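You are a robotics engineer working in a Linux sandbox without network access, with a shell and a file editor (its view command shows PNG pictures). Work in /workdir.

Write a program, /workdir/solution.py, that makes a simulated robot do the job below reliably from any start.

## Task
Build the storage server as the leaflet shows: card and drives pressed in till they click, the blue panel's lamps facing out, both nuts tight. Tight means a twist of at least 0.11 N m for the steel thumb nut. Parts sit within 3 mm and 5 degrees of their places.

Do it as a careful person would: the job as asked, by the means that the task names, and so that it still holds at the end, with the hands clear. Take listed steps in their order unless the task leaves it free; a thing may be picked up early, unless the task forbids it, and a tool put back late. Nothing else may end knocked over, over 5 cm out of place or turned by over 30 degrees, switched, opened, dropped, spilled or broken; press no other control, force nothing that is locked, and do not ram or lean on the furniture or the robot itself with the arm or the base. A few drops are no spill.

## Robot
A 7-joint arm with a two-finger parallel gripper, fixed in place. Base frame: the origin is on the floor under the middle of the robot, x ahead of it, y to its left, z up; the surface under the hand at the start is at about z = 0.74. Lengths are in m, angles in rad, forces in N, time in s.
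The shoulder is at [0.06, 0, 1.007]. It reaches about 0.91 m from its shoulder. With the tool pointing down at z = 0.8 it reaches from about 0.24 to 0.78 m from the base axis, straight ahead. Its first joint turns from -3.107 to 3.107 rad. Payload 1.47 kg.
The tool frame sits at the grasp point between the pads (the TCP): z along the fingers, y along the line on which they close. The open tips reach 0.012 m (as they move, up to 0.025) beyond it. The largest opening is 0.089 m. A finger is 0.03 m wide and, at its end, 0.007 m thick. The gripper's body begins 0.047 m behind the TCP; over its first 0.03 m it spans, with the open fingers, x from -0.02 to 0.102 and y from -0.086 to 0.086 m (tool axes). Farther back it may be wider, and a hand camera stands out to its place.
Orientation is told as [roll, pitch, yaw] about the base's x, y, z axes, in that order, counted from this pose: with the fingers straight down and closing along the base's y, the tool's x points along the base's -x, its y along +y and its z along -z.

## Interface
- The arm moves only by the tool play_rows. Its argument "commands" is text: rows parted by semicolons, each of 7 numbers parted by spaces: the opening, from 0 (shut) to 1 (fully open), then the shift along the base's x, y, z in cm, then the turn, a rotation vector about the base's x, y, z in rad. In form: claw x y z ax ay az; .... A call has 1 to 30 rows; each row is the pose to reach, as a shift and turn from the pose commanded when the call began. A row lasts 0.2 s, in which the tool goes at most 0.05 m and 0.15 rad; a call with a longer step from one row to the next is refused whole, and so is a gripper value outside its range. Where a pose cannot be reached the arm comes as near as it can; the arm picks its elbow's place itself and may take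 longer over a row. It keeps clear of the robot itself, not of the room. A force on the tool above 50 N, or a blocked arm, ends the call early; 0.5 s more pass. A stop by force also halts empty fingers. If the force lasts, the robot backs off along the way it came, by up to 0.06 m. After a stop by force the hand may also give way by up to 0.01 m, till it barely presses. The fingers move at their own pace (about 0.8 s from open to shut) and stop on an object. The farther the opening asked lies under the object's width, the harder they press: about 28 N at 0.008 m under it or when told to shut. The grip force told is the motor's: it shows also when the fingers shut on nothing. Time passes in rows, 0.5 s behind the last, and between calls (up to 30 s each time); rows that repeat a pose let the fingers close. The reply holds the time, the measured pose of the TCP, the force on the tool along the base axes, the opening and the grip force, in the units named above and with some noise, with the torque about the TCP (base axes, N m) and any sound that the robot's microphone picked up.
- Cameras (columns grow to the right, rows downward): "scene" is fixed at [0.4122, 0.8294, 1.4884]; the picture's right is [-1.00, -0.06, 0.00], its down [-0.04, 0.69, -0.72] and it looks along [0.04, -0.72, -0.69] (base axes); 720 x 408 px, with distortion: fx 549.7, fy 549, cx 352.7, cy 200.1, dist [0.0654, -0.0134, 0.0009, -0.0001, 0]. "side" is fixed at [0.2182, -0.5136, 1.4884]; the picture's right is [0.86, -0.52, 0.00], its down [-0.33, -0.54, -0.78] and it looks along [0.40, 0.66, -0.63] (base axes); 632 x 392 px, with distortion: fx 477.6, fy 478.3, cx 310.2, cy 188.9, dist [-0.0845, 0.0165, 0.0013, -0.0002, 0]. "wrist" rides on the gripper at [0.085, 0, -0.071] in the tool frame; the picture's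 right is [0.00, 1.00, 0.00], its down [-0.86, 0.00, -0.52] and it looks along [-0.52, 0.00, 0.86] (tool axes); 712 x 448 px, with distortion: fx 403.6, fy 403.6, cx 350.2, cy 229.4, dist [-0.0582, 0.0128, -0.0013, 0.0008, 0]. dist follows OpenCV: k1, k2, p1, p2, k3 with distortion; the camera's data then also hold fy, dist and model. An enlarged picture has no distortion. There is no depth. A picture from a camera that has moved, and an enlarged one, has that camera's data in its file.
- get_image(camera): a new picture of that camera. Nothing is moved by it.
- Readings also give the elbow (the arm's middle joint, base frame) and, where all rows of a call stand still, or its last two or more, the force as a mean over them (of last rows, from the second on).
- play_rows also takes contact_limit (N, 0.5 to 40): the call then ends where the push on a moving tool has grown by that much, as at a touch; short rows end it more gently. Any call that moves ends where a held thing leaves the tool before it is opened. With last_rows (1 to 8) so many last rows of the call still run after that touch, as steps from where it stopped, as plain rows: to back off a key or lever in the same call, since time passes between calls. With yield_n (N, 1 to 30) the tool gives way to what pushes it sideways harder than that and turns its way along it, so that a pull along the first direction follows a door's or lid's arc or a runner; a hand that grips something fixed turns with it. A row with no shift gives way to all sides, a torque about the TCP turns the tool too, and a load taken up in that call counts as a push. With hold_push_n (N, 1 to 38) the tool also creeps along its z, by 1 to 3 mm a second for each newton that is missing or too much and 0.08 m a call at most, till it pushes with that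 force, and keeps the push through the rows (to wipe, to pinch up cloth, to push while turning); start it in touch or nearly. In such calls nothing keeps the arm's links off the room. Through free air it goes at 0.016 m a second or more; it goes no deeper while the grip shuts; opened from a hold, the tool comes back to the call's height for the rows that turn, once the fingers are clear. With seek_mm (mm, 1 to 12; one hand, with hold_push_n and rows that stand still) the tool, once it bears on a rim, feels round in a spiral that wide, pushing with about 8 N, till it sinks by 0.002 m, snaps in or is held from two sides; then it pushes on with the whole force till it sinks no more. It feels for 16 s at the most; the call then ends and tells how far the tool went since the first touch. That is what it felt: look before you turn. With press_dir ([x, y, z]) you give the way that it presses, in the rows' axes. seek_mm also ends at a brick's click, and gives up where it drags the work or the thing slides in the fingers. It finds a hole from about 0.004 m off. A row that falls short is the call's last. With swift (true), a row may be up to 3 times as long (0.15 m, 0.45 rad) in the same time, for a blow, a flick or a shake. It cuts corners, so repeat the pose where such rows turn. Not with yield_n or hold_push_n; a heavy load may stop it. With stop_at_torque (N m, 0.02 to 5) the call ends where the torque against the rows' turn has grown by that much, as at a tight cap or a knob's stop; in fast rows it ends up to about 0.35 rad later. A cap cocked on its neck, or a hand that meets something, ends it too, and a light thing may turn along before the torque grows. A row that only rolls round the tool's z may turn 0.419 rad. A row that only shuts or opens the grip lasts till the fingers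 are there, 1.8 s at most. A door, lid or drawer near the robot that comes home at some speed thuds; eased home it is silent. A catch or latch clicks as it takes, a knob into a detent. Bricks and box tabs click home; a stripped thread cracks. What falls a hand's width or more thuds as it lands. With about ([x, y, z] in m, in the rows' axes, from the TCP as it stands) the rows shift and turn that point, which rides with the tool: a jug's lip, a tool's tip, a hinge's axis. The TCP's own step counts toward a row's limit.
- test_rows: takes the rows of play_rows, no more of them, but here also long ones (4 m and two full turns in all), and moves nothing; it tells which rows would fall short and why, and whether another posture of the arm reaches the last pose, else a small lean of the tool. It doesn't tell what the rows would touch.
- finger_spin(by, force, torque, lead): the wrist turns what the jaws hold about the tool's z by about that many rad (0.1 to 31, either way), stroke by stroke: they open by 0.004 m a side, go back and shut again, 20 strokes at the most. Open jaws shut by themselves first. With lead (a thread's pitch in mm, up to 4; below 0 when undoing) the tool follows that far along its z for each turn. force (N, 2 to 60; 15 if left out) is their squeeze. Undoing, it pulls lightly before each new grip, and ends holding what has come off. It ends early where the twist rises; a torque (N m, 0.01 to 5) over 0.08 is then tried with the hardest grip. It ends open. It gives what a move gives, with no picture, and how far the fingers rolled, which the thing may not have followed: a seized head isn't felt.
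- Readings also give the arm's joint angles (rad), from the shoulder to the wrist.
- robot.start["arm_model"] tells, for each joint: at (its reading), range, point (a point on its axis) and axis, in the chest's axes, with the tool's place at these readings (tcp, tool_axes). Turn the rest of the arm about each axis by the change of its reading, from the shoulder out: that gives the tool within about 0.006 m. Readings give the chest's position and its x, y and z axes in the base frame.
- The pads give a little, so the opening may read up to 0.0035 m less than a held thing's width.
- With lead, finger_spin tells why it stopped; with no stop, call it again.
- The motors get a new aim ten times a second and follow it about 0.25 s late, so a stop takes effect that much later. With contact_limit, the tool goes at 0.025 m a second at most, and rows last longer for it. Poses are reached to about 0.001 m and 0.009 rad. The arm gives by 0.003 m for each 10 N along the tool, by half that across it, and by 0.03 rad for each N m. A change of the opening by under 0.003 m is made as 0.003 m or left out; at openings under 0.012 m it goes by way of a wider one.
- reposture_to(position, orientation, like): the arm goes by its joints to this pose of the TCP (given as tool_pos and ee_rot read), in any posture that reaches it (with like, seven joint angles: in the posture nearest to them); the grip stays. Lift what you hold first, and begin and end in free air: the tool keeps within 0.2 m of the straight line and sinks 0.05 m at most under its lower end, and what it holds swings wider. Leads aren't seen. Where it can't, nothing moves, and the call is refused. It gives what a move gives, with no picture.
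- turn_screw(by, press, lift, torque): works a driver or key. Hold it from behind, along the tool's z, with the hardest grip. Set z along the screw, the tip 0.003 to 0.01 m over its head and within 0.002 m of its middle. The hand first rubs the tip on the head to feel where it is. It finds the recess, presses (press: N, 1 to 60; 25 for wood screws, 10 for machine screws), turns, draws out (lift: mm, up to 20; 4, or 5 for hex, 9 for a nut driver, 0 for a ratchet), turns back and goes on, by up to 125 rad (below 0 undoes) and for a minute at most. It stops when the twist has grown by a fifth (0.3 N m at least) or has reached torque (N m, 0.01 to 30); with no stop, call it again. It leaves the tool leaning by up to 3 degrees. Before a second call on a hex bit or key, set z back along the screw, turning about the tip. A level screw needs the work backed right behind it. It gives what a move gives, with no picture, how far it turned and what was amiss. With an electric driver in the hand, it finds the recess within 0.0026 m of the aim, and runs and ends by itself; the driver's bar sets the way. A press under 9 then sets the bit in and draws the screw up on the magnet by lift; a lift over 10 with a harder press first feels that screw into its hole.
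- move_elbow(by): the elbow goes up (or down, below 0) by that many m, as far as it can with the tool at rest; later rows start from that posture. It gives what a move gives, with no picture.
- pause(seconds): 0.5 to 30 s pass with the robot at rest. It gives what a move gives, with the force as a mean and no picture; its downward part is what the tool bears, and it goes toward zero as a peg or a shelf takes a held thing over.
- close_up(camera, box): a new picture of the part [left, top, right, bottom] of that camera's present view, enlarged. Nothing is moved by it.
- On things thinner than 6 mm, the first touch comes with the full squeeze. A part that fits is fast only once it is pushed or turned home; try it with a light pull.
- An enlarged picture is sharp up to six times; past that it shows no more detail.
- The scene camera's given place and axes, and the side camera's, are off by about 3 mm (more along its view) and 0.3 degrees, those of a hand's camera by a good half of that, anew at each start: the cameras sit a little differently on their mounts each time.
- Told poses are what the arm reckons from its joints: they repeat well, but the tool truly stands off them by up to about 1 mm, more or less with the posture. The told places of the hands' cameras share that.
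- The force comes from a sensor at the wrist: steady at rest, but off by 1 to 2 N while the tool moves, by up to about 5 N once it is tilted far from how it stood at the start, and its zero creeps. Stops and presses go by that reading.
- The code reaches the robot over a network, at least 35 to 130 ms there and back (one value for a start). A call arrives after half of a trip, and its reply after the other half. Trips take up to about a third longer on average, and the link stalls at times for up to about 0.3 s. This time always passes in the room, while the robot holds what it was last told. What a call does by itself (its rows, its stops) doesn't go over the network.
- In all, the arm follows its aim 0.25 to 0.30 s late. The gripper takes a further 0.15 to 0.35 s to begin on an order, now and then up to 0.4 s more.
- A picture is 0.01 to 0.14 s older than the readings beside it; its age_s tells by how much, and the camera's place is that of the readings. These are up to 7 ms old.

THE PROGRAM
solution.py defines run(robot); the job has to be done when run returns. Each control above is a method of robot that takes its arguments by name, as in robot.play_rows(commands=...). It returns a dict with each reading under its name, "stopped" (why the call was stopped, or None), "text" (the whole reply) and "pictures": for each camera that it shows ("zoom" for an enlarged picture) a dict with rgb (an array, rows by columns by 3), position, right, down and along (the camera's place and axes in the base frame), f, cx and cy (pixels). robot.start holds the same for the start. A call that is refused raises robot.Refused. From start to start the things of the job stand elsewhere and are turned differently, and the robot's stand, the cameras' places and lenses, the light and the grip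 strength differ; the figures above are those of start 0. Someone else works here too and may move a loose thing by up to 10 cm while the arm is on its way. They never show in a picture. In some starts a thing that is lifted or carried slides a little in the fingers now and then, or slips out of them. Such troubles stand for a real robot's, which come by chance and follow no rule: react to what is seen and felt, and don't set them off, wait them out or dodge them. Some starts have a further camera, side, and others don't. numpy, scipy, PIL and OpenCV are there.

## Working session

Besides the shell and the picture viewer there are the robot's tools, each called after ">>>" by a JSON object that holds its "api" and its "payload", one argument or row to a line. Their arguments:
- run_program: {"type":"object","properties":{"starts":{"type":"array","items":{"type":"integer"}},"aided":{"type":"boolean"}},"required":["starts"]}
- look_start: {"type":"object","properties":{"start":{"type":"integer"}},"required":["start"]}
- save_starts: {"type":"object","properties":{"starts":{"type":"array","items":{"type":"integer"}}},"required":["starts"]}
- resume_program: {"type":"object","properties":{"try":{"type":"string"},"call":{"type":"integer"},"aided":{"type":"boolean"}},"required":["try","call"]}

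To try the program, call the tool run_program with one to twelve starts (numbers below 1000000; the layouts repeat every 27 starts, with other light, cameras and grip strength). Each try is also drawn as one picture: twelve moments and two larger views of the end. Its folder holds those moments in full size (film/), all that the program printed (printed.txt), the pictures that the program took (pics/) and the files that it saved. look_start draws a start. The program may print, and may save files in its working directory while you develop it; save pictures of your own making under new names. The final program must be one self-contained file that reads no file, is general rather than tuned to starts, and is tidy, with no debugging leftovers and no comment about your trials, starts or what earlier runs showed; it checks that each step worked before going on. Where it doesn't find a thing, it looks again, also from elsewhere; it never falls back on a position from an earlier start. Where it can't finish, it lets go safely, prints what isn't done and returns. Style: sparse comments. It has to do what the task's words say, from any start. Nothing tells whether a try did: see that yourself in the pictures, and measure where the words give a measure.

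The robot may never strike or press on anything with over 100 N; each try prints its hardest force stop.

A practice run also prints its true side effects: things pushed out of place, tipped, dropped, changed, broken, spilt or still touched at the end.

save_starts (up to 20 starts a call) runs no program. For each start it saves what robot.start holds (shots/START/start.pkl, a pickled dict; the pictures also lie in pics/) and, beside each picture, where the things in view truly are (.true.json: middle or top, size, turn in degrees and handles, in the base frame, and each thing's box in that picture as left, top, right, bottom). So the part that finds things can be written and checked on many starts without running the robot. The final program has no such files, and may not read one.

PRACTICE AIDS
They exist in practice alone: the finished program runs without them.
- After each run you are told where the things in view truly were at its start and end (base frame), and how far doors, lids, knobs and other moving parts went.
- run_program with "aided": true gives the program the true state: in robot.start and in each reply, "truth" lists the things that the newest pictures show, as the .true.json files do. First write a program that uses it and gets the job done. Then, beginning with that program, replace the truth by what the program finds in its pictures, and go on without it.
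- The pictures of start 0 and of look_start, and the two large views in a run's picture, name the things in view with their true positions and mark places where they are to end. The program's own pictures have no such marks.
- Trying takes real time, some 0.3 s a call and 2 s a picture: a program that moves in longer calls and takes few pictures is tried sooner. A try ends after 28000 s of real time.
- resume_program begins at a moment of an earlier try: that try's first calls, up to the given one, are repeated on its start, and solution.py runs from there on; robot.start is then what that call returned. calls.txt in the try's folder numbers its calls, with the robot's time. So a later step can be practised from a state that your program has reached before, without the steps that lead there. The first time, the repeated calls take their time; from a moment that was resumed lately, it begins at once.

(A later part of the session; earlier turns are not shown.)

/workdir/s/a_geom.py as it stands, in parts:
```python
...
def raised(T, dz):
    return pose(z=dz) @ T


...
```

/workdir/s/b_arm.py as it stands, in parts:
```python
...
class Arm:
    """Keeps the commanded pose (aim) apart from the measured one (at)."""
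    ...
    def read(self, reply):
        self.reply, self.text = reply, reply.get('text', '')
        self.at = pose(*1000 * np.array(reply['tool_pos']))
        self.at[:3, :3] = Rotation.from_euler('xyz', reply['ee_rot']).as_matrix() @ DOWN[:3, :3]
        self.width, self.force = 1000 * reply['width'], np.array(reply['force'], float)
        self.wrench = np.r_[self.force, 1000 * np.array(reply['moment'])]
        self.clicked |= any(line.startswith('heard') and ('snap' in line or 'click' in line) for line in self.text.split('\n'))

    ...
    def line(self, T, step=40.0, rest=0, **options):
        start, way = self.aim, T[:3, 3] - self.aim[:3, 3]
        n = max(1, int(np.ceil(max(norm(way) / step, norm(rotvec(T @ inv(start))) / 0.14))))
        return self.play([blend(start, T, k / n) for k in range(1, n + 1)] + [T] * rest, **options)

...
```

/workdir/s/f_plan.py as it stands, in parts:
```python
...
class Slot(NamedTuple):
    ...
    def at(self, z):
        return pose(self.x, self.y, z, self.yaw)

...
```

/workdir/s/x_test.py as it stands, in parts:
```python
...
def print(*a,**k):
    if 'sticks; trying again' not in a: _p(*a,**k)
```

```bash
cd /workdir/s; cat b_arm.py; cat f_plan.py
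```

```text
# ---------------------------------------------------------------- the arm

class Arm:
    """Keeps the commanded pose (aim) apart from the measured one (at)."""

    def __init__(self, robot):
        self.robot, self.clicked = robot, False
        self.read(robot.start)
        self.aim, self.opening = self.at, self.width

    def read(self, reply):
        self.reply, self.text = reply, reply.get('text', '')
        self.at = pose(*1000 * np.array(reply['tool_pos']))
        self.at[:3, :3] = Rotation.from_euler('xyz', reply['ee_rot']).as_matrix() @ DOWN[:3, :3]
        self.width, self.force = 1000 * reply['width'], np.array(reply['force'], float)
        self.wrench = np.r_[self.force, 1000 * np.array(reply['moment'])]
        self.clicked |= any(line.startswith('heard') and ('snap' in line or 'click' in line) for line in self.text.split('\n'))

    def play(self, path, **options):
        """Runs along the poses; False if the arm stopped on the way."""
        for first in range(0, len(path), 30):
            part, claw = path[first:first + 30], np.clip(self.opening / 89, 0, 1)
            rows = [(claw, *(T[:3, 3] - self.aim[:3, 3]) / 10, *rotvec(T @ inv(self.aim))) for T in part]
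            self.read(self.robot.play_rows(
                commands=';'.join(' '.join('%.5f' % v for v in row) for row in rows), **options))
            DEBUG_TEXT(self)
            if 'on the row' in self.text:
                way = part[-1][:3, 3] - self.aim[:3, 3]
                self.aim = blend(self.aim, part[-1], (self.at - self.aim)[:3, 3] @ way / max(way @ way, 1e-9))
                return False
            if self.reply['stopped'] or 'short' in self.text or 'left the tool' in self.text:
                self.aim = self.at
                return False
            self.aim = part[-1]
        return True

    def line(self, T, step=40.0, rest=0, **options):
        start, way = self.aim, T[:3, 3] - self.aim[:3, 3]
        n = max(1, int(np.ceil(max(norm(way) / step, norm(rotvec(T @ inv(start))) / 0.14))))
        return self.play([blend(start, T, k / n) for k in range(1, n + 1)] + [T] * rest, **options)

    def grip(self, opening):
        self.opening = opening
        self.play([self.aim] * 3)

    def travel(self, goal, floor, tip=(0, 0, 25)):
        """Goes up, over and gently down, with the point tip (tool frame) no lower than floor on the way over."""
        def state(T):
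            p, (tilt, spin) = apply(T, tip), tilt_and_spin(T)
            return np.array([*p, *tilt[:2], spin + wrap(bearing(T[:3, 3]) - bearing(p))])

        def tool(s):
            T = turn([s[3], s[4], 0]) @ pose(yaw=s[5] + bearing(s)) @ DOWN
            return leaned(pose(*s[:3]) @ T @ pose(*-np.array(tip, float)), s[:3], min(5, slack(goal) - 1))

        a, b = state(self.aim), state(goal)
        stops = [a, np.r_[a[:2], max(a[2], floor), a[3:]], np.r_[b[:2], max(b[2], floor), b[3:]], b]
        path, ends = [self.aim], []
        for u, v in zip(stops, stops[1:]):
            n = int(np.ceil(max(norm(v[:3] - u[:3]) / 30, norm(v[3:] - u[3:]) / 0.11)))
            for T in [tool(u + (v - u) * k / n) for k in range(1, n + 1)] + [tool(v)] * (n > 0):
                last = path[-1]
                m = max(1, int(np.ceil(max(norm(T[:3, 3] - last[:3, 3]) / 48, norm(rotvec(T @ inv(last))) / 0.145))))
                path += [blend(last, T, k / m) for k in range(1, m + 1)]
            ends.append(len(path))
        if b[2] > floor - 3:
            return self.play(path[1:] + [goal])
        return self.play(path[1:ends[1]]) and self.play(path[ends[1]:] + [goal], contact_limit=7)

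    def descend(self, T):
        """Goes gently down to T, or till it bears on something; a touch counts only if the push lasts at rest."""
        zero = self.force
        for _ in range(15):
            if self.line(T, step=4, contact_limit=3) or 'on the row' not in self.text or self.at[2, 3] < T[2, 3] + 6:
                return
            self.line(raised(self.aim, -2), rest=2)
            if norm(self.force - zero) > 2:
                return

    def unfold(self, T):
        """Takes the posture with the elbow straight up, at T."""
        euler = Rotation.from_matrix((T @ DOWN)[:3, :3]).as_euler('xyz')
        like = [bearing(T[:3, 3]), 0, 0, 1.8, 0, 1.5, np.pi - tilt_and_spin(T)[1]]
        self.read(self.robot.reposture_to(position=list(T[:3, 3] / 1000), orientation=list(euler), like=like))
        self.aim = T

    def settle(self, T, point=(0, 0, 0)):
        """Goes to T; returns the shift that makes up for the tool's remaining lean at that point of it."""
        self.line(T, rest=1, contact_limit=6)
        off, lean = (self.at - self.aim)[:3, 3], rotvec(self.at @ inv(self.aim))
        # errors below the arm's smallest step cannot be corrected
        self.aim = turned_about(self.aim, self.aim[:3, 3], 0.7 * lean * (np.abs(lean) > 0.006))
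        self.aim = pose(*0.7 * off * (np.abs(off) > 0.6)) @ self.aim
        if np.abs(lean).max() > 0.006:
            self.line(T, rest=1, contact_limit=6)
        return pose(*((T - self.at)[:2, :3] @ point))

    def relax(self):
        """Takes the strain out of the arm while it touches something."""
        for _ in range(2):
            self.line(self.at, rest=1)

    def press(self, most):
        """Bears straight down, harder and harder, till a click is heard or the force is most."""
        start, zero, depth = self.aim, self.force, self.at[2, 3]
        while not self.clicked and depth - self.at[2, 3] < 14 and start[2, 3] - self.aim[2, 3] < 45:
            push = self.force - zero
            step = np.r_[np.clip(0.12 * push[:2], -1, 1), -np.clip((most + 1 - push[2]) / 2, 1.5, 4)]
            if push[2] >= most or not self.line(pose(*step) @ self.aim, rest=2):
                break
            DEBUG('   press', np.round(self.force - zero, 1), np.round(self.aim[:3, 3] - start[:3, 3], 1), np.round(self.at[:3, 3] - start[:3, 3], 1), self.clicked)
        self.line(raised(start, self.at[2, 3] - start[2, 3]), step=6, rest=1)
        return self.clicked

# ---------------------------------------------------------------- planning

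class Slot(NamedTuple):
    """A part's place in the frame. It enters its guides at the height mouth, and the fingertips stay above lowest."""
    kind: str
    x: float
    y: float
    yaw: float
    seat: float
    mouth: float
    lowest: float = 0.0

    def at(self, z):
        return pose(self.x, self.y, z, self.yaw)

    @property
    def release(self):
        """The height at which the part is let go."""
        return max(self.seat, self.lowest - SHAPES[self.kind].size[2] + GRIPS[self.kind][1])


SLOTS = [Slot('fan', 0, 47.1, 0, FLOOR, 42.4),
         Slot('screen', 0, 66.1, 0, FLOOR, 57.5, lowest=94),
         Slot('card', 0, -60.1, 0, 14.3, 23),
         *[Slot('drive', x, -6, np.pi / 2, 15.8, 52.4) for x in BAYS],
         Slot('comb', 0, -6, 0, 106.5, 115.8, lowest=117.3),
         Slot('front panel', 0, -78, 0, FLOOR, POST_TOP),
         Slot('vented panel', 0, 78, 0, FLOOR, POST_TOP, lowest=110),
         *[Slot('side panel', x, 0, np.pi / 2, FLOOR, POST_TOP, lowest=123) for x in (-60, 60)],
         Slot('lid', 0, 0, np.pi / 2, POST_TOP, STUD_TOP),
         *[Slot('nut', x, y, 0, POST_TOP + 2.7, STUD_TOP) for x, y in STUDS]]

# width between the fingers, and how far below the top the fingertips go
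GRIPS = {'fan': (15, 32), 'screen': (3, 31), 'card': (1.6, 15), 'drive': (9.5, 32), 'comb': (22, 10.5),
         'front panel': (3, 32), 'vented panel': (3, 31), 'side panel': (3, 28), 'lid': (13.6, 22.5), 'nut': (18, 12)}
EITHER_WAY = ('comb', 'side panel', 'lid')
LOOSE = ('comb', 'lid', 'nut')
HOVER = 15


def upright(kind, depth=None):
    """The tool's two poses, in the part's own axes, for a grip from straight above."""
    width, usual = GRIPS[kind]
    return [pose(0, 0, SHAPES[kind].size[2] - (depth or usual) + fingertip(width), yaw) @ DOWN for yaw in (0, np.pi)]


def slanted(yaw, tilt):
    """A grip on a nut with the tool tilted about the line on which the fingers close."""
    x = 11 * np.clip(tilt / rad(45), -1, 1)
    beyond = (5 - (15 - abs(x)) * np.sin(abs(tilt))) / np.cos(tilt)
    return pose(0, 0, 7, yaw) @ DOWN @ turn([0, -tilt, 0]) @ pose(-x, 0, beyond - fingertip(18))


def backed(T, distance):
    return T @ pose(z=-distance)


def separations(T, boxes, things):
    """For each thing nearby: the axes that may part its boxes from those at T, with their distances and extents."""
    reach = norm(np.abs(boxes).max((0, 1)))
    for t in things:
        Q, other = inv(T) @ t.T, t.shape.boxes
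        if norm(Q[:3, 3]) < reach + norm(t.shape.size):
            axes = np.r_[np.eye(3), Q[:3, :3].T, np.cross(np.eye(3)[:, None], Q[:3, :3].T).reshape(9, 3)]
            axes = unit(axes[norm(axes, axis=1) > 0.05]).T
            apart = (apply(Q, other.mean(1)) @ axes)[:, None] - boxes.mean(1) @ axes
            extent = (np.ptp(other, axis=1) @ np.abs(Q[:3, :3].T @ axes))[:, None] + np.ptp(boxes, axis=1) @ np.abs(axes)
            yield axes, apart, extent / 2


def clearance(T, boxes, things):
    """The gap between boxes at T and the things; below 0 they overlap."""
    return min([50.0] + [(np.abs(apart) - extent).max(2).min() for _, apart, extent in separations(T, boxes, things)])


def leeway(T, boxes, things):
    """How far boxes that come along the z of T can go past it without touching the things."""
    room = 50.0
    for axes, apart, extent in separations(T, boxes, things):
        ends = np.array([apart - extent - 0.6, apart + extent + 0.6]) / np.where(np.abs(axes[2]) < 1e-6, 1e-6, axes[2])
        enter, leave = ends.min(0).max(2), ends.max(0).min(2)
        room = enter[enter < leave].min(initial=room)
    return room


def awkwardness(T, opening, things, way=25):
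    """How ill the pose suits the arm: out of reach, at the last joint's stop, or close to things."""
    reach = min(slack(T), slack(backed(T, way)), slack(raised(T, way)))
    hand = hand_boxes(opening)
    gap = clearance(T, hand, things)
    if T[2, 2] > -0.99 and gap > 0:
        for Q in [backed(T, 21)] + [raised(backed(T, 42), z) for z in range(0, 130, 25)]:
            gap = min(gap, clearance(Q, hand, things) - 2)
    return (100 * max(0, 4 - reach) + max(0, 15 - reach) + 300 * max(0, 0.2 - spin_room(T)) + 4 * max(0, 1.2 - spin_room(T))
            + 30 * max(0, 4 - gap) + max(0, 12 - gap))


def likeness(T, tried):
    """How many of the tried poses of the tool are turned much like T."""
    return sum(np.exp(-(norm(rotvec(T @ inv(Q))) / 0.6) ** 2) for Q in tried)


def nut_grips(nut, things, tilts=(0, 15, 30, 40, 48)):
    """Grips on the nut with their costs, the best first; slanted ones only where needed."""
    options = []
    for tilt in rad(tilts):
        for yaw, side in itertools.product(rad(np.arange(0, 360, 15)), (1, -1) if tilt else (1,)):
            grip = slanted(yaw, side * tilt)
            options.append((awkwardness(nut.T @ grip, 32, things) + (tilt > 0) * 14 + 5 * tilt, grip))
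        options.sort(key=lambda option: option[0])
        if options[0][0] < 20:
            break
    return options


def usual_grips(thing, things):
    """Grips on a thing that stands as it should, with their costs, the best first."""
    if thing.kind == 'nut':
        return nut_grips(thing, things)
    options = [(awkwardness(thing.T @ grip, GRIPS[thing.kind][0] + 14, things), grip) for grip in upright(thing.kind)]
    return sorted(options, key=lambda option: option[0])


class Floorplan:
    """Which spots of the bench are bare, and which are taken by things that aren't part of the job."""
    CELL = 2.5

    def __init__(self, views, things, centre, bench):
        self.xy = grid(centre, 560, self.CELL)
        votes = looks = 0
        for view in views:
            mask = view.clear.copy()
            for t in things:
                for box in t.shape.boxes:
                    view.blank(mask, t.T, box, 8)
            colour, seen = from_above(view, self.xy, bench, mask)
            votes, looks = votes + bare(colour) * seen, looks + seen
        self.foreign = cv2.morphologyEx((2 * votes < looks).astype(np.uint8), cv2.MORPH_OPEN, np.ones((3, 3))) > 0
        self.unseen = looks == 0
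        for t in things:
            self.unseen &= ~self.cover(t, 30)
        # foreign things are taken to rise steeply from their outlines
        self.relief = bench + np.minimum(4 * cv2.distanceTransform(self.foreign.astype(np.uint8), cv2.DIST_L2, 3), 300)

    def cells(self, points):
        return tuple(np.clip((points[..., :2] - self.xy[0, 0]) / self.CELL, 0, len(self.xy) - 1).astype(int).T[::-1])

    def was_free(self, points):
        """Whether the points lie over the bench, and not over foreign things."""
        return ~(self.foreign | self.unseen)[self.cells(points)]

    def intrusion(self, T, opening):
        """How deep the hand and the wrist at T may be in foreign things."""
        wrist = [circle(0, 0, z, 50) for z in (-180, -250)]
        points = apply(T, np.concatenate([corners(box) for box in hand_boxes(opening, -120)] + wrist))
        return max(0, (self.relief[self.cells(points)] - points[:, 2]).max())

    def cover(self, thing, margin, shift=(0, 0, 0)):
        """The spots under the thing and, with a shift, all that it slides over."""
        outline = apply(thing.T, corners(np.array([-thing.shape.size, thing.shape.size]), margin))
        cells = (np.r_[outline, outline + shift][:, :2] - self.xy[0, 0]) / self.CELL
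        mask = np.zeros(self.foreign.shape, np.uint8)
        return cv2.fillConvexPoly(mask, cv2.convexHull(np.round(cells).astype(np.int32)), 1) > 0

    def shift(self, holder, tips, fixed, loose, keep_off=False):
        """The cheapest slide after which the fingertips reach all tips upright, and the loose things in its way."""
        def reaches(shift):
            return all(slack(pose(*(p + shift + 25 * UP)) @ DOWN) > 9 for p in apply(holder.T, tips))

        if reaches(0):
            return np.zeros(3), []
        taken, here = self.foreign | keep_off, self.cover(holder, 4)
        for t in fixed:
            taken = taken | self.cover(t, 4)
        options = []
        for angle in bearing(holder.T[:3, 3]) + rad(np.arange(100, 261, 5)):
            way = np.array([np.cos(angle), np.sin(angle), 0])
            length = next((s for s in range(6, 180, 3) if reaches(s * way)), None)
            if length:
                swept = self.cover(holder, 4, length * way) & ~here
                blockers = [t for t in loose if (swept & self.cover(t, 5)).any()]
                cost = length + 40 * len(blockers) + 15 * (swept & taken).sum() + 40 * (length > 45)
                options.append((cost, length * way, blockers))
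        if not options:
            raise Trouble('the %s is out of reach' % holder.kind)
        DEBUG('shift', holder.kind, [(round(o[0]), o[1].round(), len(o[2])) for o in sorted(options, key=lambda option: option[0])[:1]])
        return min(options, key=lambda option: option[0])[1:]

    def roomiest(self, things):
        """The spot, well within reach, that is farthest from everything."""
        taken = self.foreign | self.unseen
        for t in things:
            taken = taken | self.cover(t, 0)
        room = self.CELL * cv2.distanceTransform(np.pad(~taken, 1).astype(np.uint8), cv2.DIST_L2, 5)[1:-1, 1:-1]
        merit = np.minimum(room, 140) - np.maximum(np.abs(norm(self.xy - SHOULDER[:2], axis=2) - 500) - 80, 0)
        DEBUG('roomiest', room.flat[merit.argmax()].round())
        return self.xy.reshape(-1, 2)[merit.argmax()]

    def spots(self, thing, others, keep_off):
        """Free places for the thing, the nearest first."""
        taken = self.foreign | self.unseen | keep_off
        for t in others:
            taken = taken | self.cover(t, 0 if not t.parts and t.kind != 'frame' else 50 if thing.kind == 'nut' else 20)
        r = norm(self.xy - SHOULDER[:2], axis=2)
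        around, found = grid((0, 0), 140, self.CELL), []
        for swing in rad([0] if thing.kind == 'nut' else np.arange(-75, 91, 15)):
            yaw = yaw_of(thing.T) + swing
            outline = (np.abs(around @ pose(yaw=yaw)[:2, :2]) < thing.shape.size[:2] + 16).all(2)
            crowd = cv2.filter2D(taken.astype(np.float32), -1, outline.astype(np.float32), borderType=cv2.BORDER_REPLICATE)
            for p in self.xy[::4, ::4][((crowd < 0.5) & (r > 330) & (r < 660))[::4, ::4]]:
                found.append((norm(p - thing.T[:2, 3]) + 30 * abs(swing), *p, yaw))
        return [pose(x, y, thing.T[2, 3], yaw) for _, x, y, yaw in sorted(found)]
```

```bash
cd /workdir/runs/057_start291; python3 - <<'E'
from PIL import Image, ImageDraw
names=['474_wrist','783_wrist','1111_wrist','1254_wrist','1280_wrist','453_wrist']
W=Image.new('RGB',(712*2,448*3))
for i,n in enumerate(names):
    im=Image.open(f'pics/{n}.png').convert('RGB'); ImageDraw.Draw(im).text((5,5),n,fill=(255,255,0)); W.paste(im,((i%2)*712,(i//2)*448))
W.save('/workdir/w/m291a.png')
E
```

```text
(no output)
```

View /workdir/w/m291a.png

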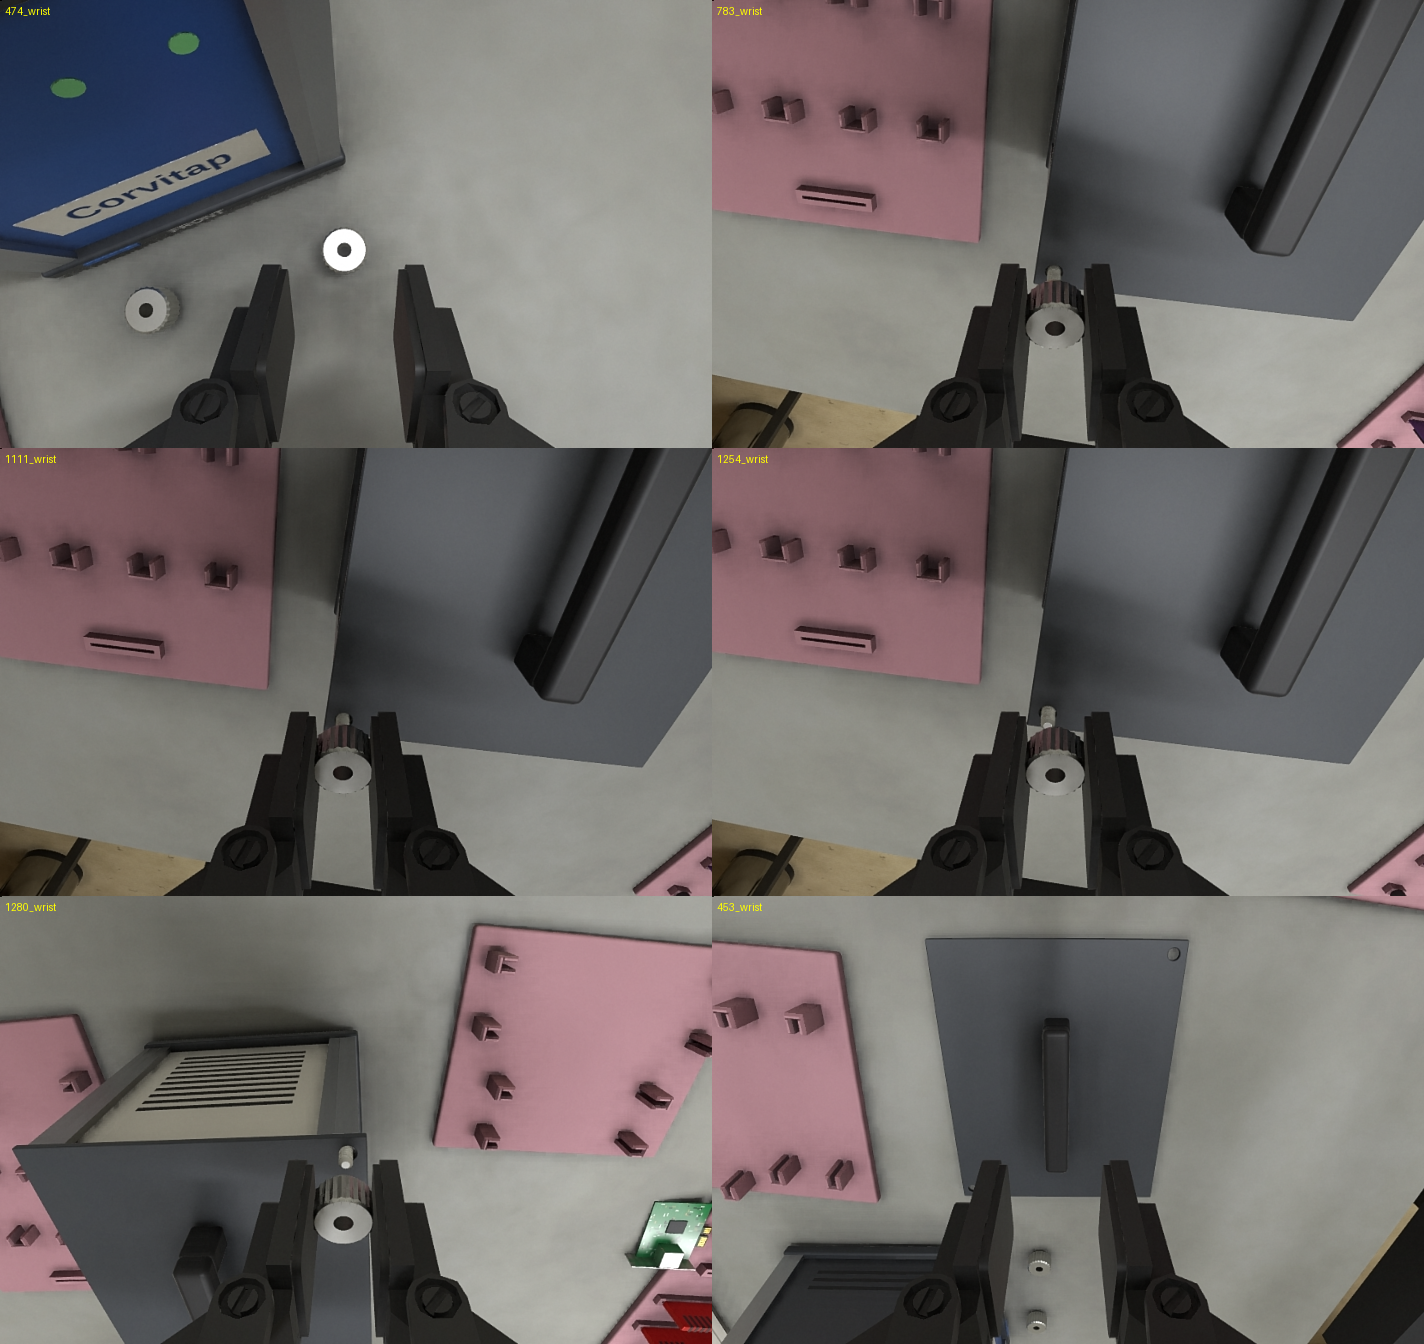

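```bash
cd /workdir/s; cat mk.py z_debug.py x_seek.py; grep -n "STUD\|POST_TOP =" c_shapes.py; grep -n -A12 "def nut" c_shapes.py; cat a_geom.py | sed -n 1,122p
```

```text
import sys,re
src=''.join(open('/workdir/s/%s.py'%n).read() for n in ('a_geom','b_arm','c_shapes','d_vision','e_search','e2_fallen','f_plan','f2_regrasp','g_build'))
if 'final' in sys.argv: src=''.join(l for l in src.splitlines(True) if not l.lstrip().startswith('DEBUG'))
else: src+='\n'+open('/workdir/s/z_debug.py').read()+''.join(open('/workdir/s/%s.py'%n).read() for n in sys.argv[1:])
src=re.sub(r'\n+(# -{20})',r'\n\n\n\1',src)
compile(src,'solution.py','exec'); open('/workdir/solution.py','w').write(src); print(len(src.splitlines()),'lines')

np.set_printoptions(legacy='1.25',suppress=True,linewidth=250)
def DEBUG(*a):
    with open('debug.txt','a') as f: print(*[str(x).replace('array','') for x in a],file=f)
_print=print
def print(*a,**k):
    _print(*a,**k)
    if 'file' not in k: DEBUG('##',*a)
def DEBUG_TEXT(arm):
    L=[l[:140] for l in arm.text.split('\n') if l.split(':')[0] not in ('mean force','clock','tool_pos','ee_rot','force','moment','width','grasp_force','joint angles','elbow','chest position','chest axes','stops so far',"joints allow a turn about the tool's z of") and 'changed by as much' not in l and l.strip()]
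    if L: DEBUG('   !!',arm.reply['clock'],L,arm.at[:3,3].round(),'w',arm.width)
def DEBUG_END(b):
    print('END',len(b.frame.parts) if b.frame else 0,b.arm.reply['clock'])

def DEBUG_SAVE(b,slot):
    import pickle
    DEBUG('==',slot.kind,b.arm.reply['clock'])
    pack=lambda t:(t.kind,t.local,[pack(p) for p in t.parts],b.origins.get(t))
    pickle.dump(dict(roots=[pack(t) for t in b.roots],plan={k:(np.packbits(v),v.shape) if v.dtype==bool else v[0,0] if v.ndim==3 else v.astype(np.int16) for k,v in b.floorplan.__dict__.items()},bench=b.bench,mount=b.mount,heading=b.heading,aim=b.arm.aim,opening=b.arm.opening,clock=b.arm.reply['clock']),open('state%02d.pkl'%len(b.frame.parts),'wb'))

def DEBUG_WRENCH(b,nudge):
    w=np.r_[b.arm.force,1000*np.array(b.arm.reply['moment'])]
    if nudge is None: b.w0=w; return
    P=b.arm.at@inv(b.grip); R=P[:3,:3]; F=R.T@(w-b.w0)[:3]; M=R.T@(w-b.w0)[3:]+np.cross(b.grip[:3,3],F)
    if F[2]>2: DEBUG('   stop',round(b.height(),1),'nudge',nudge,'F',F.round(1),'at',(np.array([-M[1],M[0]])/F[2]).round(),'cam side',np.sign(b.grip[0,0]))

def run(robot):
    arm=Arm(robot); arm.opening=0; z=arm.at.copy()
    r=robot.play_rows(commands=';'.join(['0 0 0 0 0 0 0']*3),hold_push_n=8,seek_mm=3)
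    arm.read(r); print(r['text']); print((arm.at-z)[:3,3].round(1))
58:STUDS = ((-60, -78), (60, 78))
59:POST_TOP, STUD_TOP, FLOOR = 124.3, 135, 12
98:    blocks += [(x - 2.3, x + 2.3, y - 2.3, y + 2.3, POST_TOP, STUD_TOP) for x, y in STUDS]
122:                 [circle(y, -x, 3, 3.3, 8) for x, y in STUDS]),
102:def nut_shape():
103-    rims = [circle(0, 0, 14, 2.8, 12), circle(0, 0, 14, 8.3, 28), circle(0, 0, 0, 8.8, 28)]
104-    shape = Shape([slab(12, 12, 13.5)], rims, edged=False)
105-    shape.boxes, shape.size = np.array([[(-9, -9, 0), (9, 9, 14)]], float), np.array([9, 9, 14.0])
106-    return shape
107-
108-
109-SHAPES = {
110-    'frame': frame_shape(),
111-    'fan': Shape([slab(80, 15, 80)]),
112-    'screen': Shape([slab(80, 3, 96)]),
113-    'card': Shape([slab(84, 1.6, 58, 8.5)]),
114-    'drive': Shape([(*slab(70, 9.5, 100), 0.3, 0.3)]),
"""Builds the storage server. Lengths are in mm and poses are 4 x 4 matrices in the base frame."""
import contextlib
import itertools
from typing import NamedTuple

import cv2
import numpy as np
from scipy.spatial.transform import Rotation

UP = np.array([0.0, 0.0, 1.0])
DOWN = np.diag([-1.0, 1.0, -1.0, 1.0])
SHOULDER = np.array([60.0, 0.0, 1007.0])
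inv, norm, rad = np.linalg.inv, np.linalg.norm, np.radians


class Trouble(Exception):
    pass


class Astray(Trouble):
    """A part is not where it should be, and may lie any way up."""

    def __init__(self, thing, reason):
        super().__init__('the %s %s' % (thing.kind, reason))
        self.thing = thing


# ---------------------------------------------------------------- geometry

def pose(x=0.0, y=0.0, z=0.0, yaw=0.0):
    c, s = np.cos(yaw), np.sin(yaw)
    return np.array([[c, -s, 0, x], [s, c, 0, y], [0, 0, 1, z], [0, 0, 0, 1]], float)


def turn(vector):
    T = np.eye(4)
    T[:3, :3] = Rotation.from_rotvec(vector).as_matrix()
    return T


def rotvec(T):
    return Rotation.from_matrix(T[:3, :3]).as_rotvec()


def apply(T, points):
    return np.asarray(points, float) @ T[:3, :3].T + T[:3, 3]


def unit(v):
    return v / np.maximum(norm(v, axis=-1, keepdims=True), 1e-9)


def raised(T, dz):
    return pose(z=dz) @ T


def turned_about(T, point, vector):
    return pose(*point) @ turn(vector) @ pose(*-np.asarray(point, float)) @ T


def blend(A, B, f):
    T = turn(f * rotvec(B @ inv(A))) @ A
    T[:3, 3] = A[:3, 3] + f * (B[:3, 3] - A[:3, 3])
    return T


def wrap(angle):
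    return (angle + np.pi) % (2 * np.pi) - np.pi


def yaw_of(T):
    return np.arctan2(-T[0, 1], T[1, 1])


def bearing(p):
    return np.arctan2(p[1] - SHOULDER[1], p[0] - SHOULDER[0])


def radius(p):
    return np.hypot(p[0] - SHOULDER[0], p[1] - SHOULDER[1])


def polar(r, az, z):
    return np.array([SHOULDER[0] + r * np.cos(az), SHOULDER[1] + r * np.sin(az), z])


def outward(az):
    """Axis about which the fingers swing away from the robot."""
    return np.array([np.sin(az), -np.cos(az), 0.0])


def facing_in(p):
    """The tool at p, pointing down, with the last joint in the middle of its range."""
    return pose(*p, bearing(p) + np.pi) @ DOWN


def slack(T):
    """How far the arm is from being stretched straight with the tool at T."""
    wrist = T[:3, 3] - 247 * T[:3, 2] - SHOULDER
    across = wrist - T[:3, 2] * (wrist @ T[:3, 2])
    return 645 - norm(wrist - 76 * across / norm(across))


def tilt_and_spin(T):
    """The tool's tilt from straight down, and its spin counted from the last joint's dead spot."""
    axis = np.cross(-UP, T[:3, 2])
    tilt = axis / max(norm(axis), 1e-9) * np.arctan2(norm(axis), -T[2, 2])
    return tilt, (yaw_of(turn(-tilt) @ T) - bearing(T[:3, 3])) % (2 * np.pi)


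def spin_room(T):
    return np.pi - abs(tilt_and_spin(T)[1] - np.pi)


def leaned(T, pivot, margin=5):
    """T, swung outward about the pivot as far as the reach makes necessary."""
    for angle in np.arange(0, 1.0, 0.02):
        Q = turned_about(T, pivot, angle * outward(bearing(pivot)))
        if slack(Q) > margin:
            break
    return Q
```

```bash
cd /workdir/runs; for r in 057_start289; do sed -n 425,446p $r/calls.txt | awk '{printf "%s %s %s | ", $1,$2,$4} END {print ""}'; done; python3 - <<'E'
import glob,re
for d in sorted(glob.glob('/workdir/runs/05[67]_*')):
    L=[l.split() for l in open(d+'/calls.txt')]
    t=[float(l[1]) for l in L]; out=[]
    for i,l in enumerate(L):
        if l[3]=='finger_spin':
            if L[i-1][3]!='finger_spin':
                j=i-1
                while L[j][3]=='play_rows': j-=1
                out.append('\n    [%d] '%(j+1)+' '.join('%.1f'%(t[k]-t[k-1]) for k in range(j+1,i))+' ->')
            out.append('%.0f'%(t[i]-t[i-1]))
    print(d[-8:],' '.join(out))
E
```

```text
425 973.0 play_rows | 426 974.2 play_rows | 427 979.8 play_rows | 428 981.8 play_rows | 429 981.8 get_image | 430 983.5 play_rows | 431 987.9 play_rows | 432 989.1 play_rows | 433 990.3 play_rows | 434 991.5 play_rows | 435 999.4 play_rows | 436 1000.4 play_rows | 437 1001.3 play_rows | 438 1021.8 finger_spin | 439 1083.5 finger_spin | 440 1118.0 finger_spin | 441 1180.2 finger_spin | 442 1239.8 finger_spin | 443 1299.5 finger_spin | 444 1359.4 finger_spin | 445 1360.9 play_rows | 446 1361.7 play_rows | 
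start270 
    [431] 1.4 4.6 1.2 6.5 1.1 1.0 -> 62 59 42 
    [456] 1.9 4.5 1.3 1.0 1.2 -> 62 70 23
start271 
    [449] 1.5 3.5 1.1 5.8 1.0 0.9 -> 62 60 34 
    [487] 1.5 1.0 4.2 1.2 1.2 1.2 8.0 0.9 1.0 -> 61 79
start272 
    [408] 1.7 1.0 4.7 1.2 -> 62 60 42 
    [431] 1.7 4.7 1.4 -> 63 61 33
start273 
    [515] 1.5 4.5 1.2 1.3 1.1 -> 62 60 34 
    [564] 1.4 4.1 1.2 1.2 1.1 -> 61 60 34
start274 
    [447] 1.3 4.5 1.2 -> 61 69 22 
    [469] 1.5 4.8 1.2 -> 20 2 
    [573] 1.4 4.7 1.3 -> 61 80 26
start275 
    [396] 1.4 4.7 1.1 -> 62 59 34 
    [418] 1.7 4.6 1.2 -> 62 61 32
start276 
    [396] 1.6 4.1 1.2 8.0 1.0 1.0 -> 61 60 55 
    [422] 1.6 4.3 1.2 1.3 1.2 1.1 1.3 -> 62 59 34
start277 
    [446] 1.4 4.8 1.3 -> 62 60 34 
    [484] 1.8 4.8 1.1 -> 62 61 35
start278 
    [429] 1.5 4.3 1.2 5.8 1.0 1.0 -> 61 60 35 
    [454] 1.5 4.3 1.2 1.3 1.2 1.2 1.2 8.2 1.0 1.0 -> 62 60 33
start279 
    [436] 1.6 4.6 1.3 -> 62 60 33 
    [458] 1.6 4.7 1.3 -> 21 2 
    [566] 1.5 4.5 1.2 1.1 1.3 -> 62 60 42
start280 
    [408] 1.6 4.8 1.3 -> 62 61 35 
    [446] 1.8 4.7 1.3 -> 63 61 34
start281 
    [410] 1.5 4.6 1.3 -> 62 60 34 
    [446] 1.6 4.0 1.3 1.2 1.3 1.2 1.2 -> 62 60 33
start282 
    [539] 1.8 4.6 1.3 -> 62 60 50 
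    [578] 1.7 4.9 1.1 -> 62 60 35
start283 
    [420] 1.7 4.5 1.2 -> 62 61 34 
    [442] 1.7 4.4 1.0 -> 62 70 42
start284 
    [413] 1.4 4.5 1.1 1.2 1.1 -> 61 60 40 
    [464] 1.6 4.8 1.3 -> 62 79 24
start285 
    [405] 1.6 4.7 1.3 -> 62 60 34 
    [440] 1.9 4.7 1.3 -> 62 60 34
start286 
    [435] 1.5 4.8 1.3 -> 61 60 44 
    [457] 2.0 4.6 1.5 -> 61 60 34
start287 
    [503] 1.6 4.5 1.3 -> 63 60 33 
    [525] 1.8 4.5 1.3 -> 62 61 34
start288 
    [521] 1.4 4.8 1.1 -> 61 69 45 
    [544] 1.8 1.0 4.7 1.2 -> 61 59 34
start289 
    [407] 1.5 4.5 1.2 -> 62 60 34 
    [429] 1.7 4.4 1.2 1.2 1.2 7.9 1.0 0.9 -> 20 62 34 62 60 60 60 
    [577] 1.7 4.1 1.2 1.2 1.2 14.0 1.0 0.9 -> 62 71 41
start290 
    [412] 1.6 4.6 1.3 -> 61 60 32 
    [450] 1.7 5.1 1.3 -> 62 61 25
start291 
    [451] 1.5 4.8 1.3 -> 20 2 
    [724] 1.7 4.8 1.3 -> 31 2 
    [1043] 1.8 4.3 1.2 1.3 1.2 1.3 1.2 1.3 1.2 1.3 1.2 9.9 1.0 1.0 -> 31 63 69 60 70 60 60 
    [1182] 1.9 4.1 1.3 7.8 1.1 1.0 -> 62 60 35 
    [1207] 2.0 1.1 4.4 1.2 0.8 1.2 -> 62 60 34
start292 
    [512] 1.6 4.5 1.2 1.2 1.3 -> 62 79 15 
    [555] 1.6 4.5 1.2 -> 61 70 25
start293 
    [484] 1.3 4.7 1.2 -> 62 60 35 
    [506] 1.8 4.7 1.3 -> 63 61 34
```

```bash
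cd /workdir/s; cat > x_nut.py <<'E'

def short(arm):
    return [l[:260] for l in arm.text.split('\n') if l.split(':')[0] not in ('clock','tool_pos','ee_rot','force','moment','width','grasp_force','joint angles','elbow','chest position','chest axes','stops so far',"joints allow a turn about the tool's z of") and l.strip()]
def tell(robot,arm,name,pic=True):
    print(name,arm.reply['clock'],arm.at[:3,3].round(1),arm.at[:3,2].round(3),'F',arm.force,'M',arm.wrench[3:].round(),'w',round(arm.width,1),short(arm))
    if pic:
        r=robot.close_up(camera='wrist',box=[260,220,440,400])
        print('    ',[(t.get('name'),t.get('middle'),{k:v for k,v in t.items() if k not in ('name','middle','size','box','handles')}) for t in r.get('truth',[]) if 'nut' in str(t.get('name')) or 'frame' in str(t.get('name'))])
def run(robot):
    arm=Arm(robot); arm.opening=0
    tell(robot,arm,'start')
    print(robot.get_image(camera='wrist').get('truth'))
    arm.line(raised(arm.aim,-20),step=1,contact_limit=3); tell(robot,arm,'enter',False)
    arm.line(raised(arm.aim,-6),step=2.5,contact_limit=5); tell(robot,arm,'lower')
    arm.read(robot.finger_spin(by=25,lead=0.8,torque=0.18)); tell(robot,arm,'spin')
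E
python3 mk.py x_nut
```

```text
2159 lines
```

>>> {"api": "resume_program", "payload": {
  "try": "057_start291",
  "call": 452,
  "aided": true
}}

```text
start 291: the program ran to its end; ended at 952 s after 7 calls; force stops 0; side effects: server is still touched; picture: runs/058_start291/film.png
truly, at the start (base frame, m): server frame middle [0.705, 0.087, 0.807], turned -83.0 degrees; server fan middle [0.703, 0.357, 0.788], turned -81.0 degrees; dust screen middle [0.717, 0.264, 0.796], turned -81.0 degrees; drive comb middle [0.48, 0.06, 0.748], turned 8.0 degrees; front panel middle [0.702, -0.126, 0.803], turned -90.0 degrees; vented panel middle [0.739, -0.126, 0.803], turned -90.0 degrees; side panel middle [0.776, -0.126, 0.803], turned -90.0 degrees; side panel middle [0.813, -0.126, 0.803], turned -90.0 degrees; server lid middle [0.584, -0.101, 0.754], turned 6.0 degrees; hard drive middle [0.601, 0.361, 0.798], turned -81.0 degrees; hard drive middle [0.608, 0.317, 0.798], turned -81.0 degrees; hard drive middle [0.614, 0.274, 0.798], turned -81.0 degrees; hard drive middle [0.621, 0.23, 0.798], turned -81.0 degrees; controller card middle [0.518, 0.281, 0.777], turned -81.0 degrees; steel thumb nut middle [0.573, 0.044, 0.747], turned 61.0 degrees; steel thumb nut middle [0.528, 0.107, 0.747], turned -86.0 degrees
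truly, at the end (base frame, m): server frame middle [0.644, 0.093, 0.807], turned -83.0 degrees; server fan middle [0.691, 0.098, 0.792], turned -83.0 degrees; dust screen middle [0.709, 0.101, 0.8], turned -83.0 degrees; drive comb middle [0.639, 0.092, 0.854], turned -83.0 degrees; front panel middle [0.567, 0.084, 0.807], turned -83.0 degrees; vented panel middle [0.722, 0.102, 0.807], turned -83.0 degrees; side panel middle [0.651, 0.033, 0.807], turned -173.0 degrees; side panel middle [0.637, 0.152, 0.807], turned -173.0 degrees; server lid middle [0.645, 0.092, 0.878], turned 97.0 degrees; hard drive middle [0.642, 0.056, 0.806], turned -83.0 degrees; hard drive middle [0.64, 0.08, 0.806], turned -83.0 degrees; hard drive middle [0.637, 0.104, 0.806], turned -83.0 degrees; hard drive middle [0.634, 0.128, 0.806], turned -83.0 degrees; controller card middle [0.582, 0.085, 0.784], turned -83.0 degrees; steel thumb nut middle [0.524, 0.056, 0.748], turned -58.0 degrees; steel thumb nut middle [0.523, 0.105, 0.747], turned -93.0 degrees
, 0.003, 0.111], 'yaw': -173.0, 'tilt': 0, 'foot_top_z': [0.752, 0.863]}, {'name': 'server lid', 'centre': [0.645, 0.093, 0.878], 'size': [0.134, 0.17, 0.028], 'yaw': 97.0, 'tilt': 0, 'foot_top_z': [0.864, 0.892]}, {'name': 'hard drive', 'centre': [0.642, 0.056, 0.806], 'size': [0.009, 0.07, 0.1], 'yaw': -83.0, 'tilt': 0, 'foot_top_z': [0.756, 0.856]}, {'name': 'hard drive', 'centre': [0.64, 0.08, 0.806], 'size': [0.009, 0.07, 0.1], 'yaw': -83.0, 'tilt': 0, 'foot_top_z': [0.756, 0.856]}, {'name': 'hard drive', 'centre': [0.637, 0.104, 0.806], 'size': [0.009, 0.07, 0.1], 'yaw': -83.0, 'tilt': 0, 'foot_top_z': [0.756, 0.856]}, {'name': 'hard drive', 'centre': [0.634, 0.128, 0.806], 'size': [0.009, 0.07, 0.1], 'yaw': -83.0, 'tilt': 0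, 'foot_top_z': [0.756, 0.856]}, {'name': 'controller card', 'centre': [0.582, 0.085, 0.784], 'size': [0.084, 0.008, 0.058], 'yaw': -83.0, 'tilt': 0, 'foot_top_z': [0.755, 0.813]}, {'name': 'steel thumb nut', 'centre': [0.568, 0.144, 0.897], 'size': [0.018, 0.018, 0.014], 'yaw': -96.0, 'tilt': 1, 'foot_top_z': [0.89, 0.904]}, {'name': 'steel thumb nut', 'centre': [0.528, 0.107, 0.747], 'size': [0.018, 0.018, 0.014], 'yaw': -86.0, 'tilt': 0, 'foot_top_z': [0.74, 0.754]}]
enter 919.5 [567.4 143.9 897.9] [ 0.003 -0.001 -1.   ] F [ 0.3 -0.2  2.5] M [  0. 140. -20.] w 16.8 []
lower 920.8 [567.3 143.9 897.8] [ 0.002 -0.001 -1.   ] F [ 0.5 -0.2  0.5] M [ 20.  60. -10.] w 16.8 ["stopped in row 3: the force on the tool changed by as much as was asked; the commanded pose now lies on the row's line, as far along as the tool got"]
     [('server frame', None, {'centre': [0.644, 0.093, 0.807], 'yaw': -83.0, 'tilt': 0, 'foot_top_z': [0.74, 0.875]}), ('steel thumb nut', None, {'centre': [0.568, 0.144, 0.879], 'yaw': -96.0, 'tilt': 1, 'foot_top_z': [0.872, 0.886]}), ('steel thumb nut', None, {'centre': [0.528, 0.107, 0.747], 'yaw': -86.0, 'tilt': 0, 'foot_top_z': [0.74, 0.754]})]
spin 951.9 [560.5 144.3 896.4] [ 0.003 -0.    -1.   ] F [ 0.7  0.8 -0.1] M [ 30.  80. -30.] w 4.4 ['mean force: [0.18, 1.84, -0.09]', 'heard: thud', 'fingers rolled: 5.934', 'strokes: 3', 'stopped: the grip shut on nothing']
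     [('server frame', None, {'centre': [0.644, 0.093, 0.807], 'yaw': -83.0, 'tilt': 0, 'foot_top_z': [0.74, 0.875]}), ('steel thumb nut', None, {'centre': [0.524, 0.056, 0.748], 'yaw': -58.0, 'tilt': 90, 'foot_top_z': [0.737, 0.76]}), ('steel thumb nut', None, {'centre': [0.523, 0.105, 0.747], 'yaw': -93.0, 'tilt': 0, 'foot_top_z': [0.74, 0.754]})]
```

```bash
cd /workdir/runs/058_start291; head -c 1800 printed.txt; echo; ls pics; python3 - <<'E'
from PIL import Image, ImageDraw
import glob
fs=sorted(glob.glob('pics/*.png'))+['../057_start291/pics/499_wrist.png']
W=Image.new('RGB',(1500,1000))
x=y=0
for f in fs:
    im=Image.open(f).convert('RGB'); im.thumbnail((500,330)) if 'zoom' in f else im.thumbnail((500,330)); ImageDraw.Draw(im).text((5,5),f,fill=(255,255,0))
    if x+im.width>1500: x=0;y+=333
    W.paste(im,(x,y)); x+=im.width
W.save('/workdir/w/m291b.png')
E
```

```text
start 914.6 [567.2 144.1 916.3] [ 0.002 -0.001 -1.   ] F [ 0.3 -0.3 -0.1] M [ 30.  40. -10.] w 16.8 []
     [('server frame', None, {'centre': [0.644, 0.093, 0.807], 'yaw': -83.0, 'tilt': 0, 'foot_top_z': [0.74, 0.875]}), ('steel thumb nut', None, {'centre': [0.568, 0.144, 0.897], 'yaw': -96.0, 'tilt': 1, 'foot_top_z': [0.89, 0.904]}), ('steel thumb nut', None, {'centre': [0.528, 0.107, 0.747], 'yaw': -86.0, 'tilt': 0, 'foot_top_z': [0.74, 0.754]})]
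[{'name': 'server frame', 'centre': [0.644, 0.093, 0.807], 'size': [0.134, 0.17, 0.135], 'yaw': -83.0, 'tilt': 0, 'foot_top_z': [0.74, 0.875]}, {'name': 'server fan', 'centre': [0.691, 0.098, 0.792], 'size': [0.08, 0.015, 0.08], 'yaw': -83.0, 'tilt': 0, 'foot_top_z': [0.752, 0.832]}, {'name': 'dust screen', 'centre': [0.709, 0.101, 0.8], 'size': [0.08, 0.003, 0.096], 'yaw': -83.0, 'tilt': 0, 'foot_top_z': [0.752, 0.848]}, {'name': 'drive comb', 'centre': [0.639, 0.092, 0.854], 'size': [0.1, 0.022, 0.015], 'yaw': -83.0, 'tilt': 0, 'foot_top_z': [0.847, 0.862]}, {'name': 'front panel', 'centre': [0.567, 0.084, 0.807], 'size': [0.109, 0.003, 0.111], 'yaw': -83.0, 'tilt': 0, 'foot_top_z': [0.752, 0.863]}, {'name': 'vented panel', 'centre': [0.722, 0.102, 0.807], 'size': [0.109, 0.003, 0.111], 'yaw': -83.0, 'tilt': 0, 'foot_top_z': [0.752, 0.863]}, {'name': 'side panel', 'centre': [0.651, 0.033, 0.807], 'size': [0.145, 0.003, 0.111], 'yaw': -173.0, 'tilt': 0, 'foot_top_z': [0.752, 0.863]}, {'name': 'side panel', 'centre': [0.637, 0.152, 0.807], 'size': [0.145, 0.003, 0.111], 'yaw': -173.0, 'tilt': 0, 'foot_top_z': [0.752, 0.863]}, {'name': 'server lid', 'centre': [0.645, 0.093, 0.878], 'size': [0.134, 0.17, 0.028], 'yaw': 97.0, 'tilt': 0, 'foot_top_z': [0.864, 0.892]}, {'name': 'hard drive', 'centre': [0.642, 0.056, 0.806], 'size
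502_zoom.json
502_zoom.png
503_wrist.json
503_wrist.png
506_zoom.json
506_zoom.png
508_zoom.json
508_zoom.png
```

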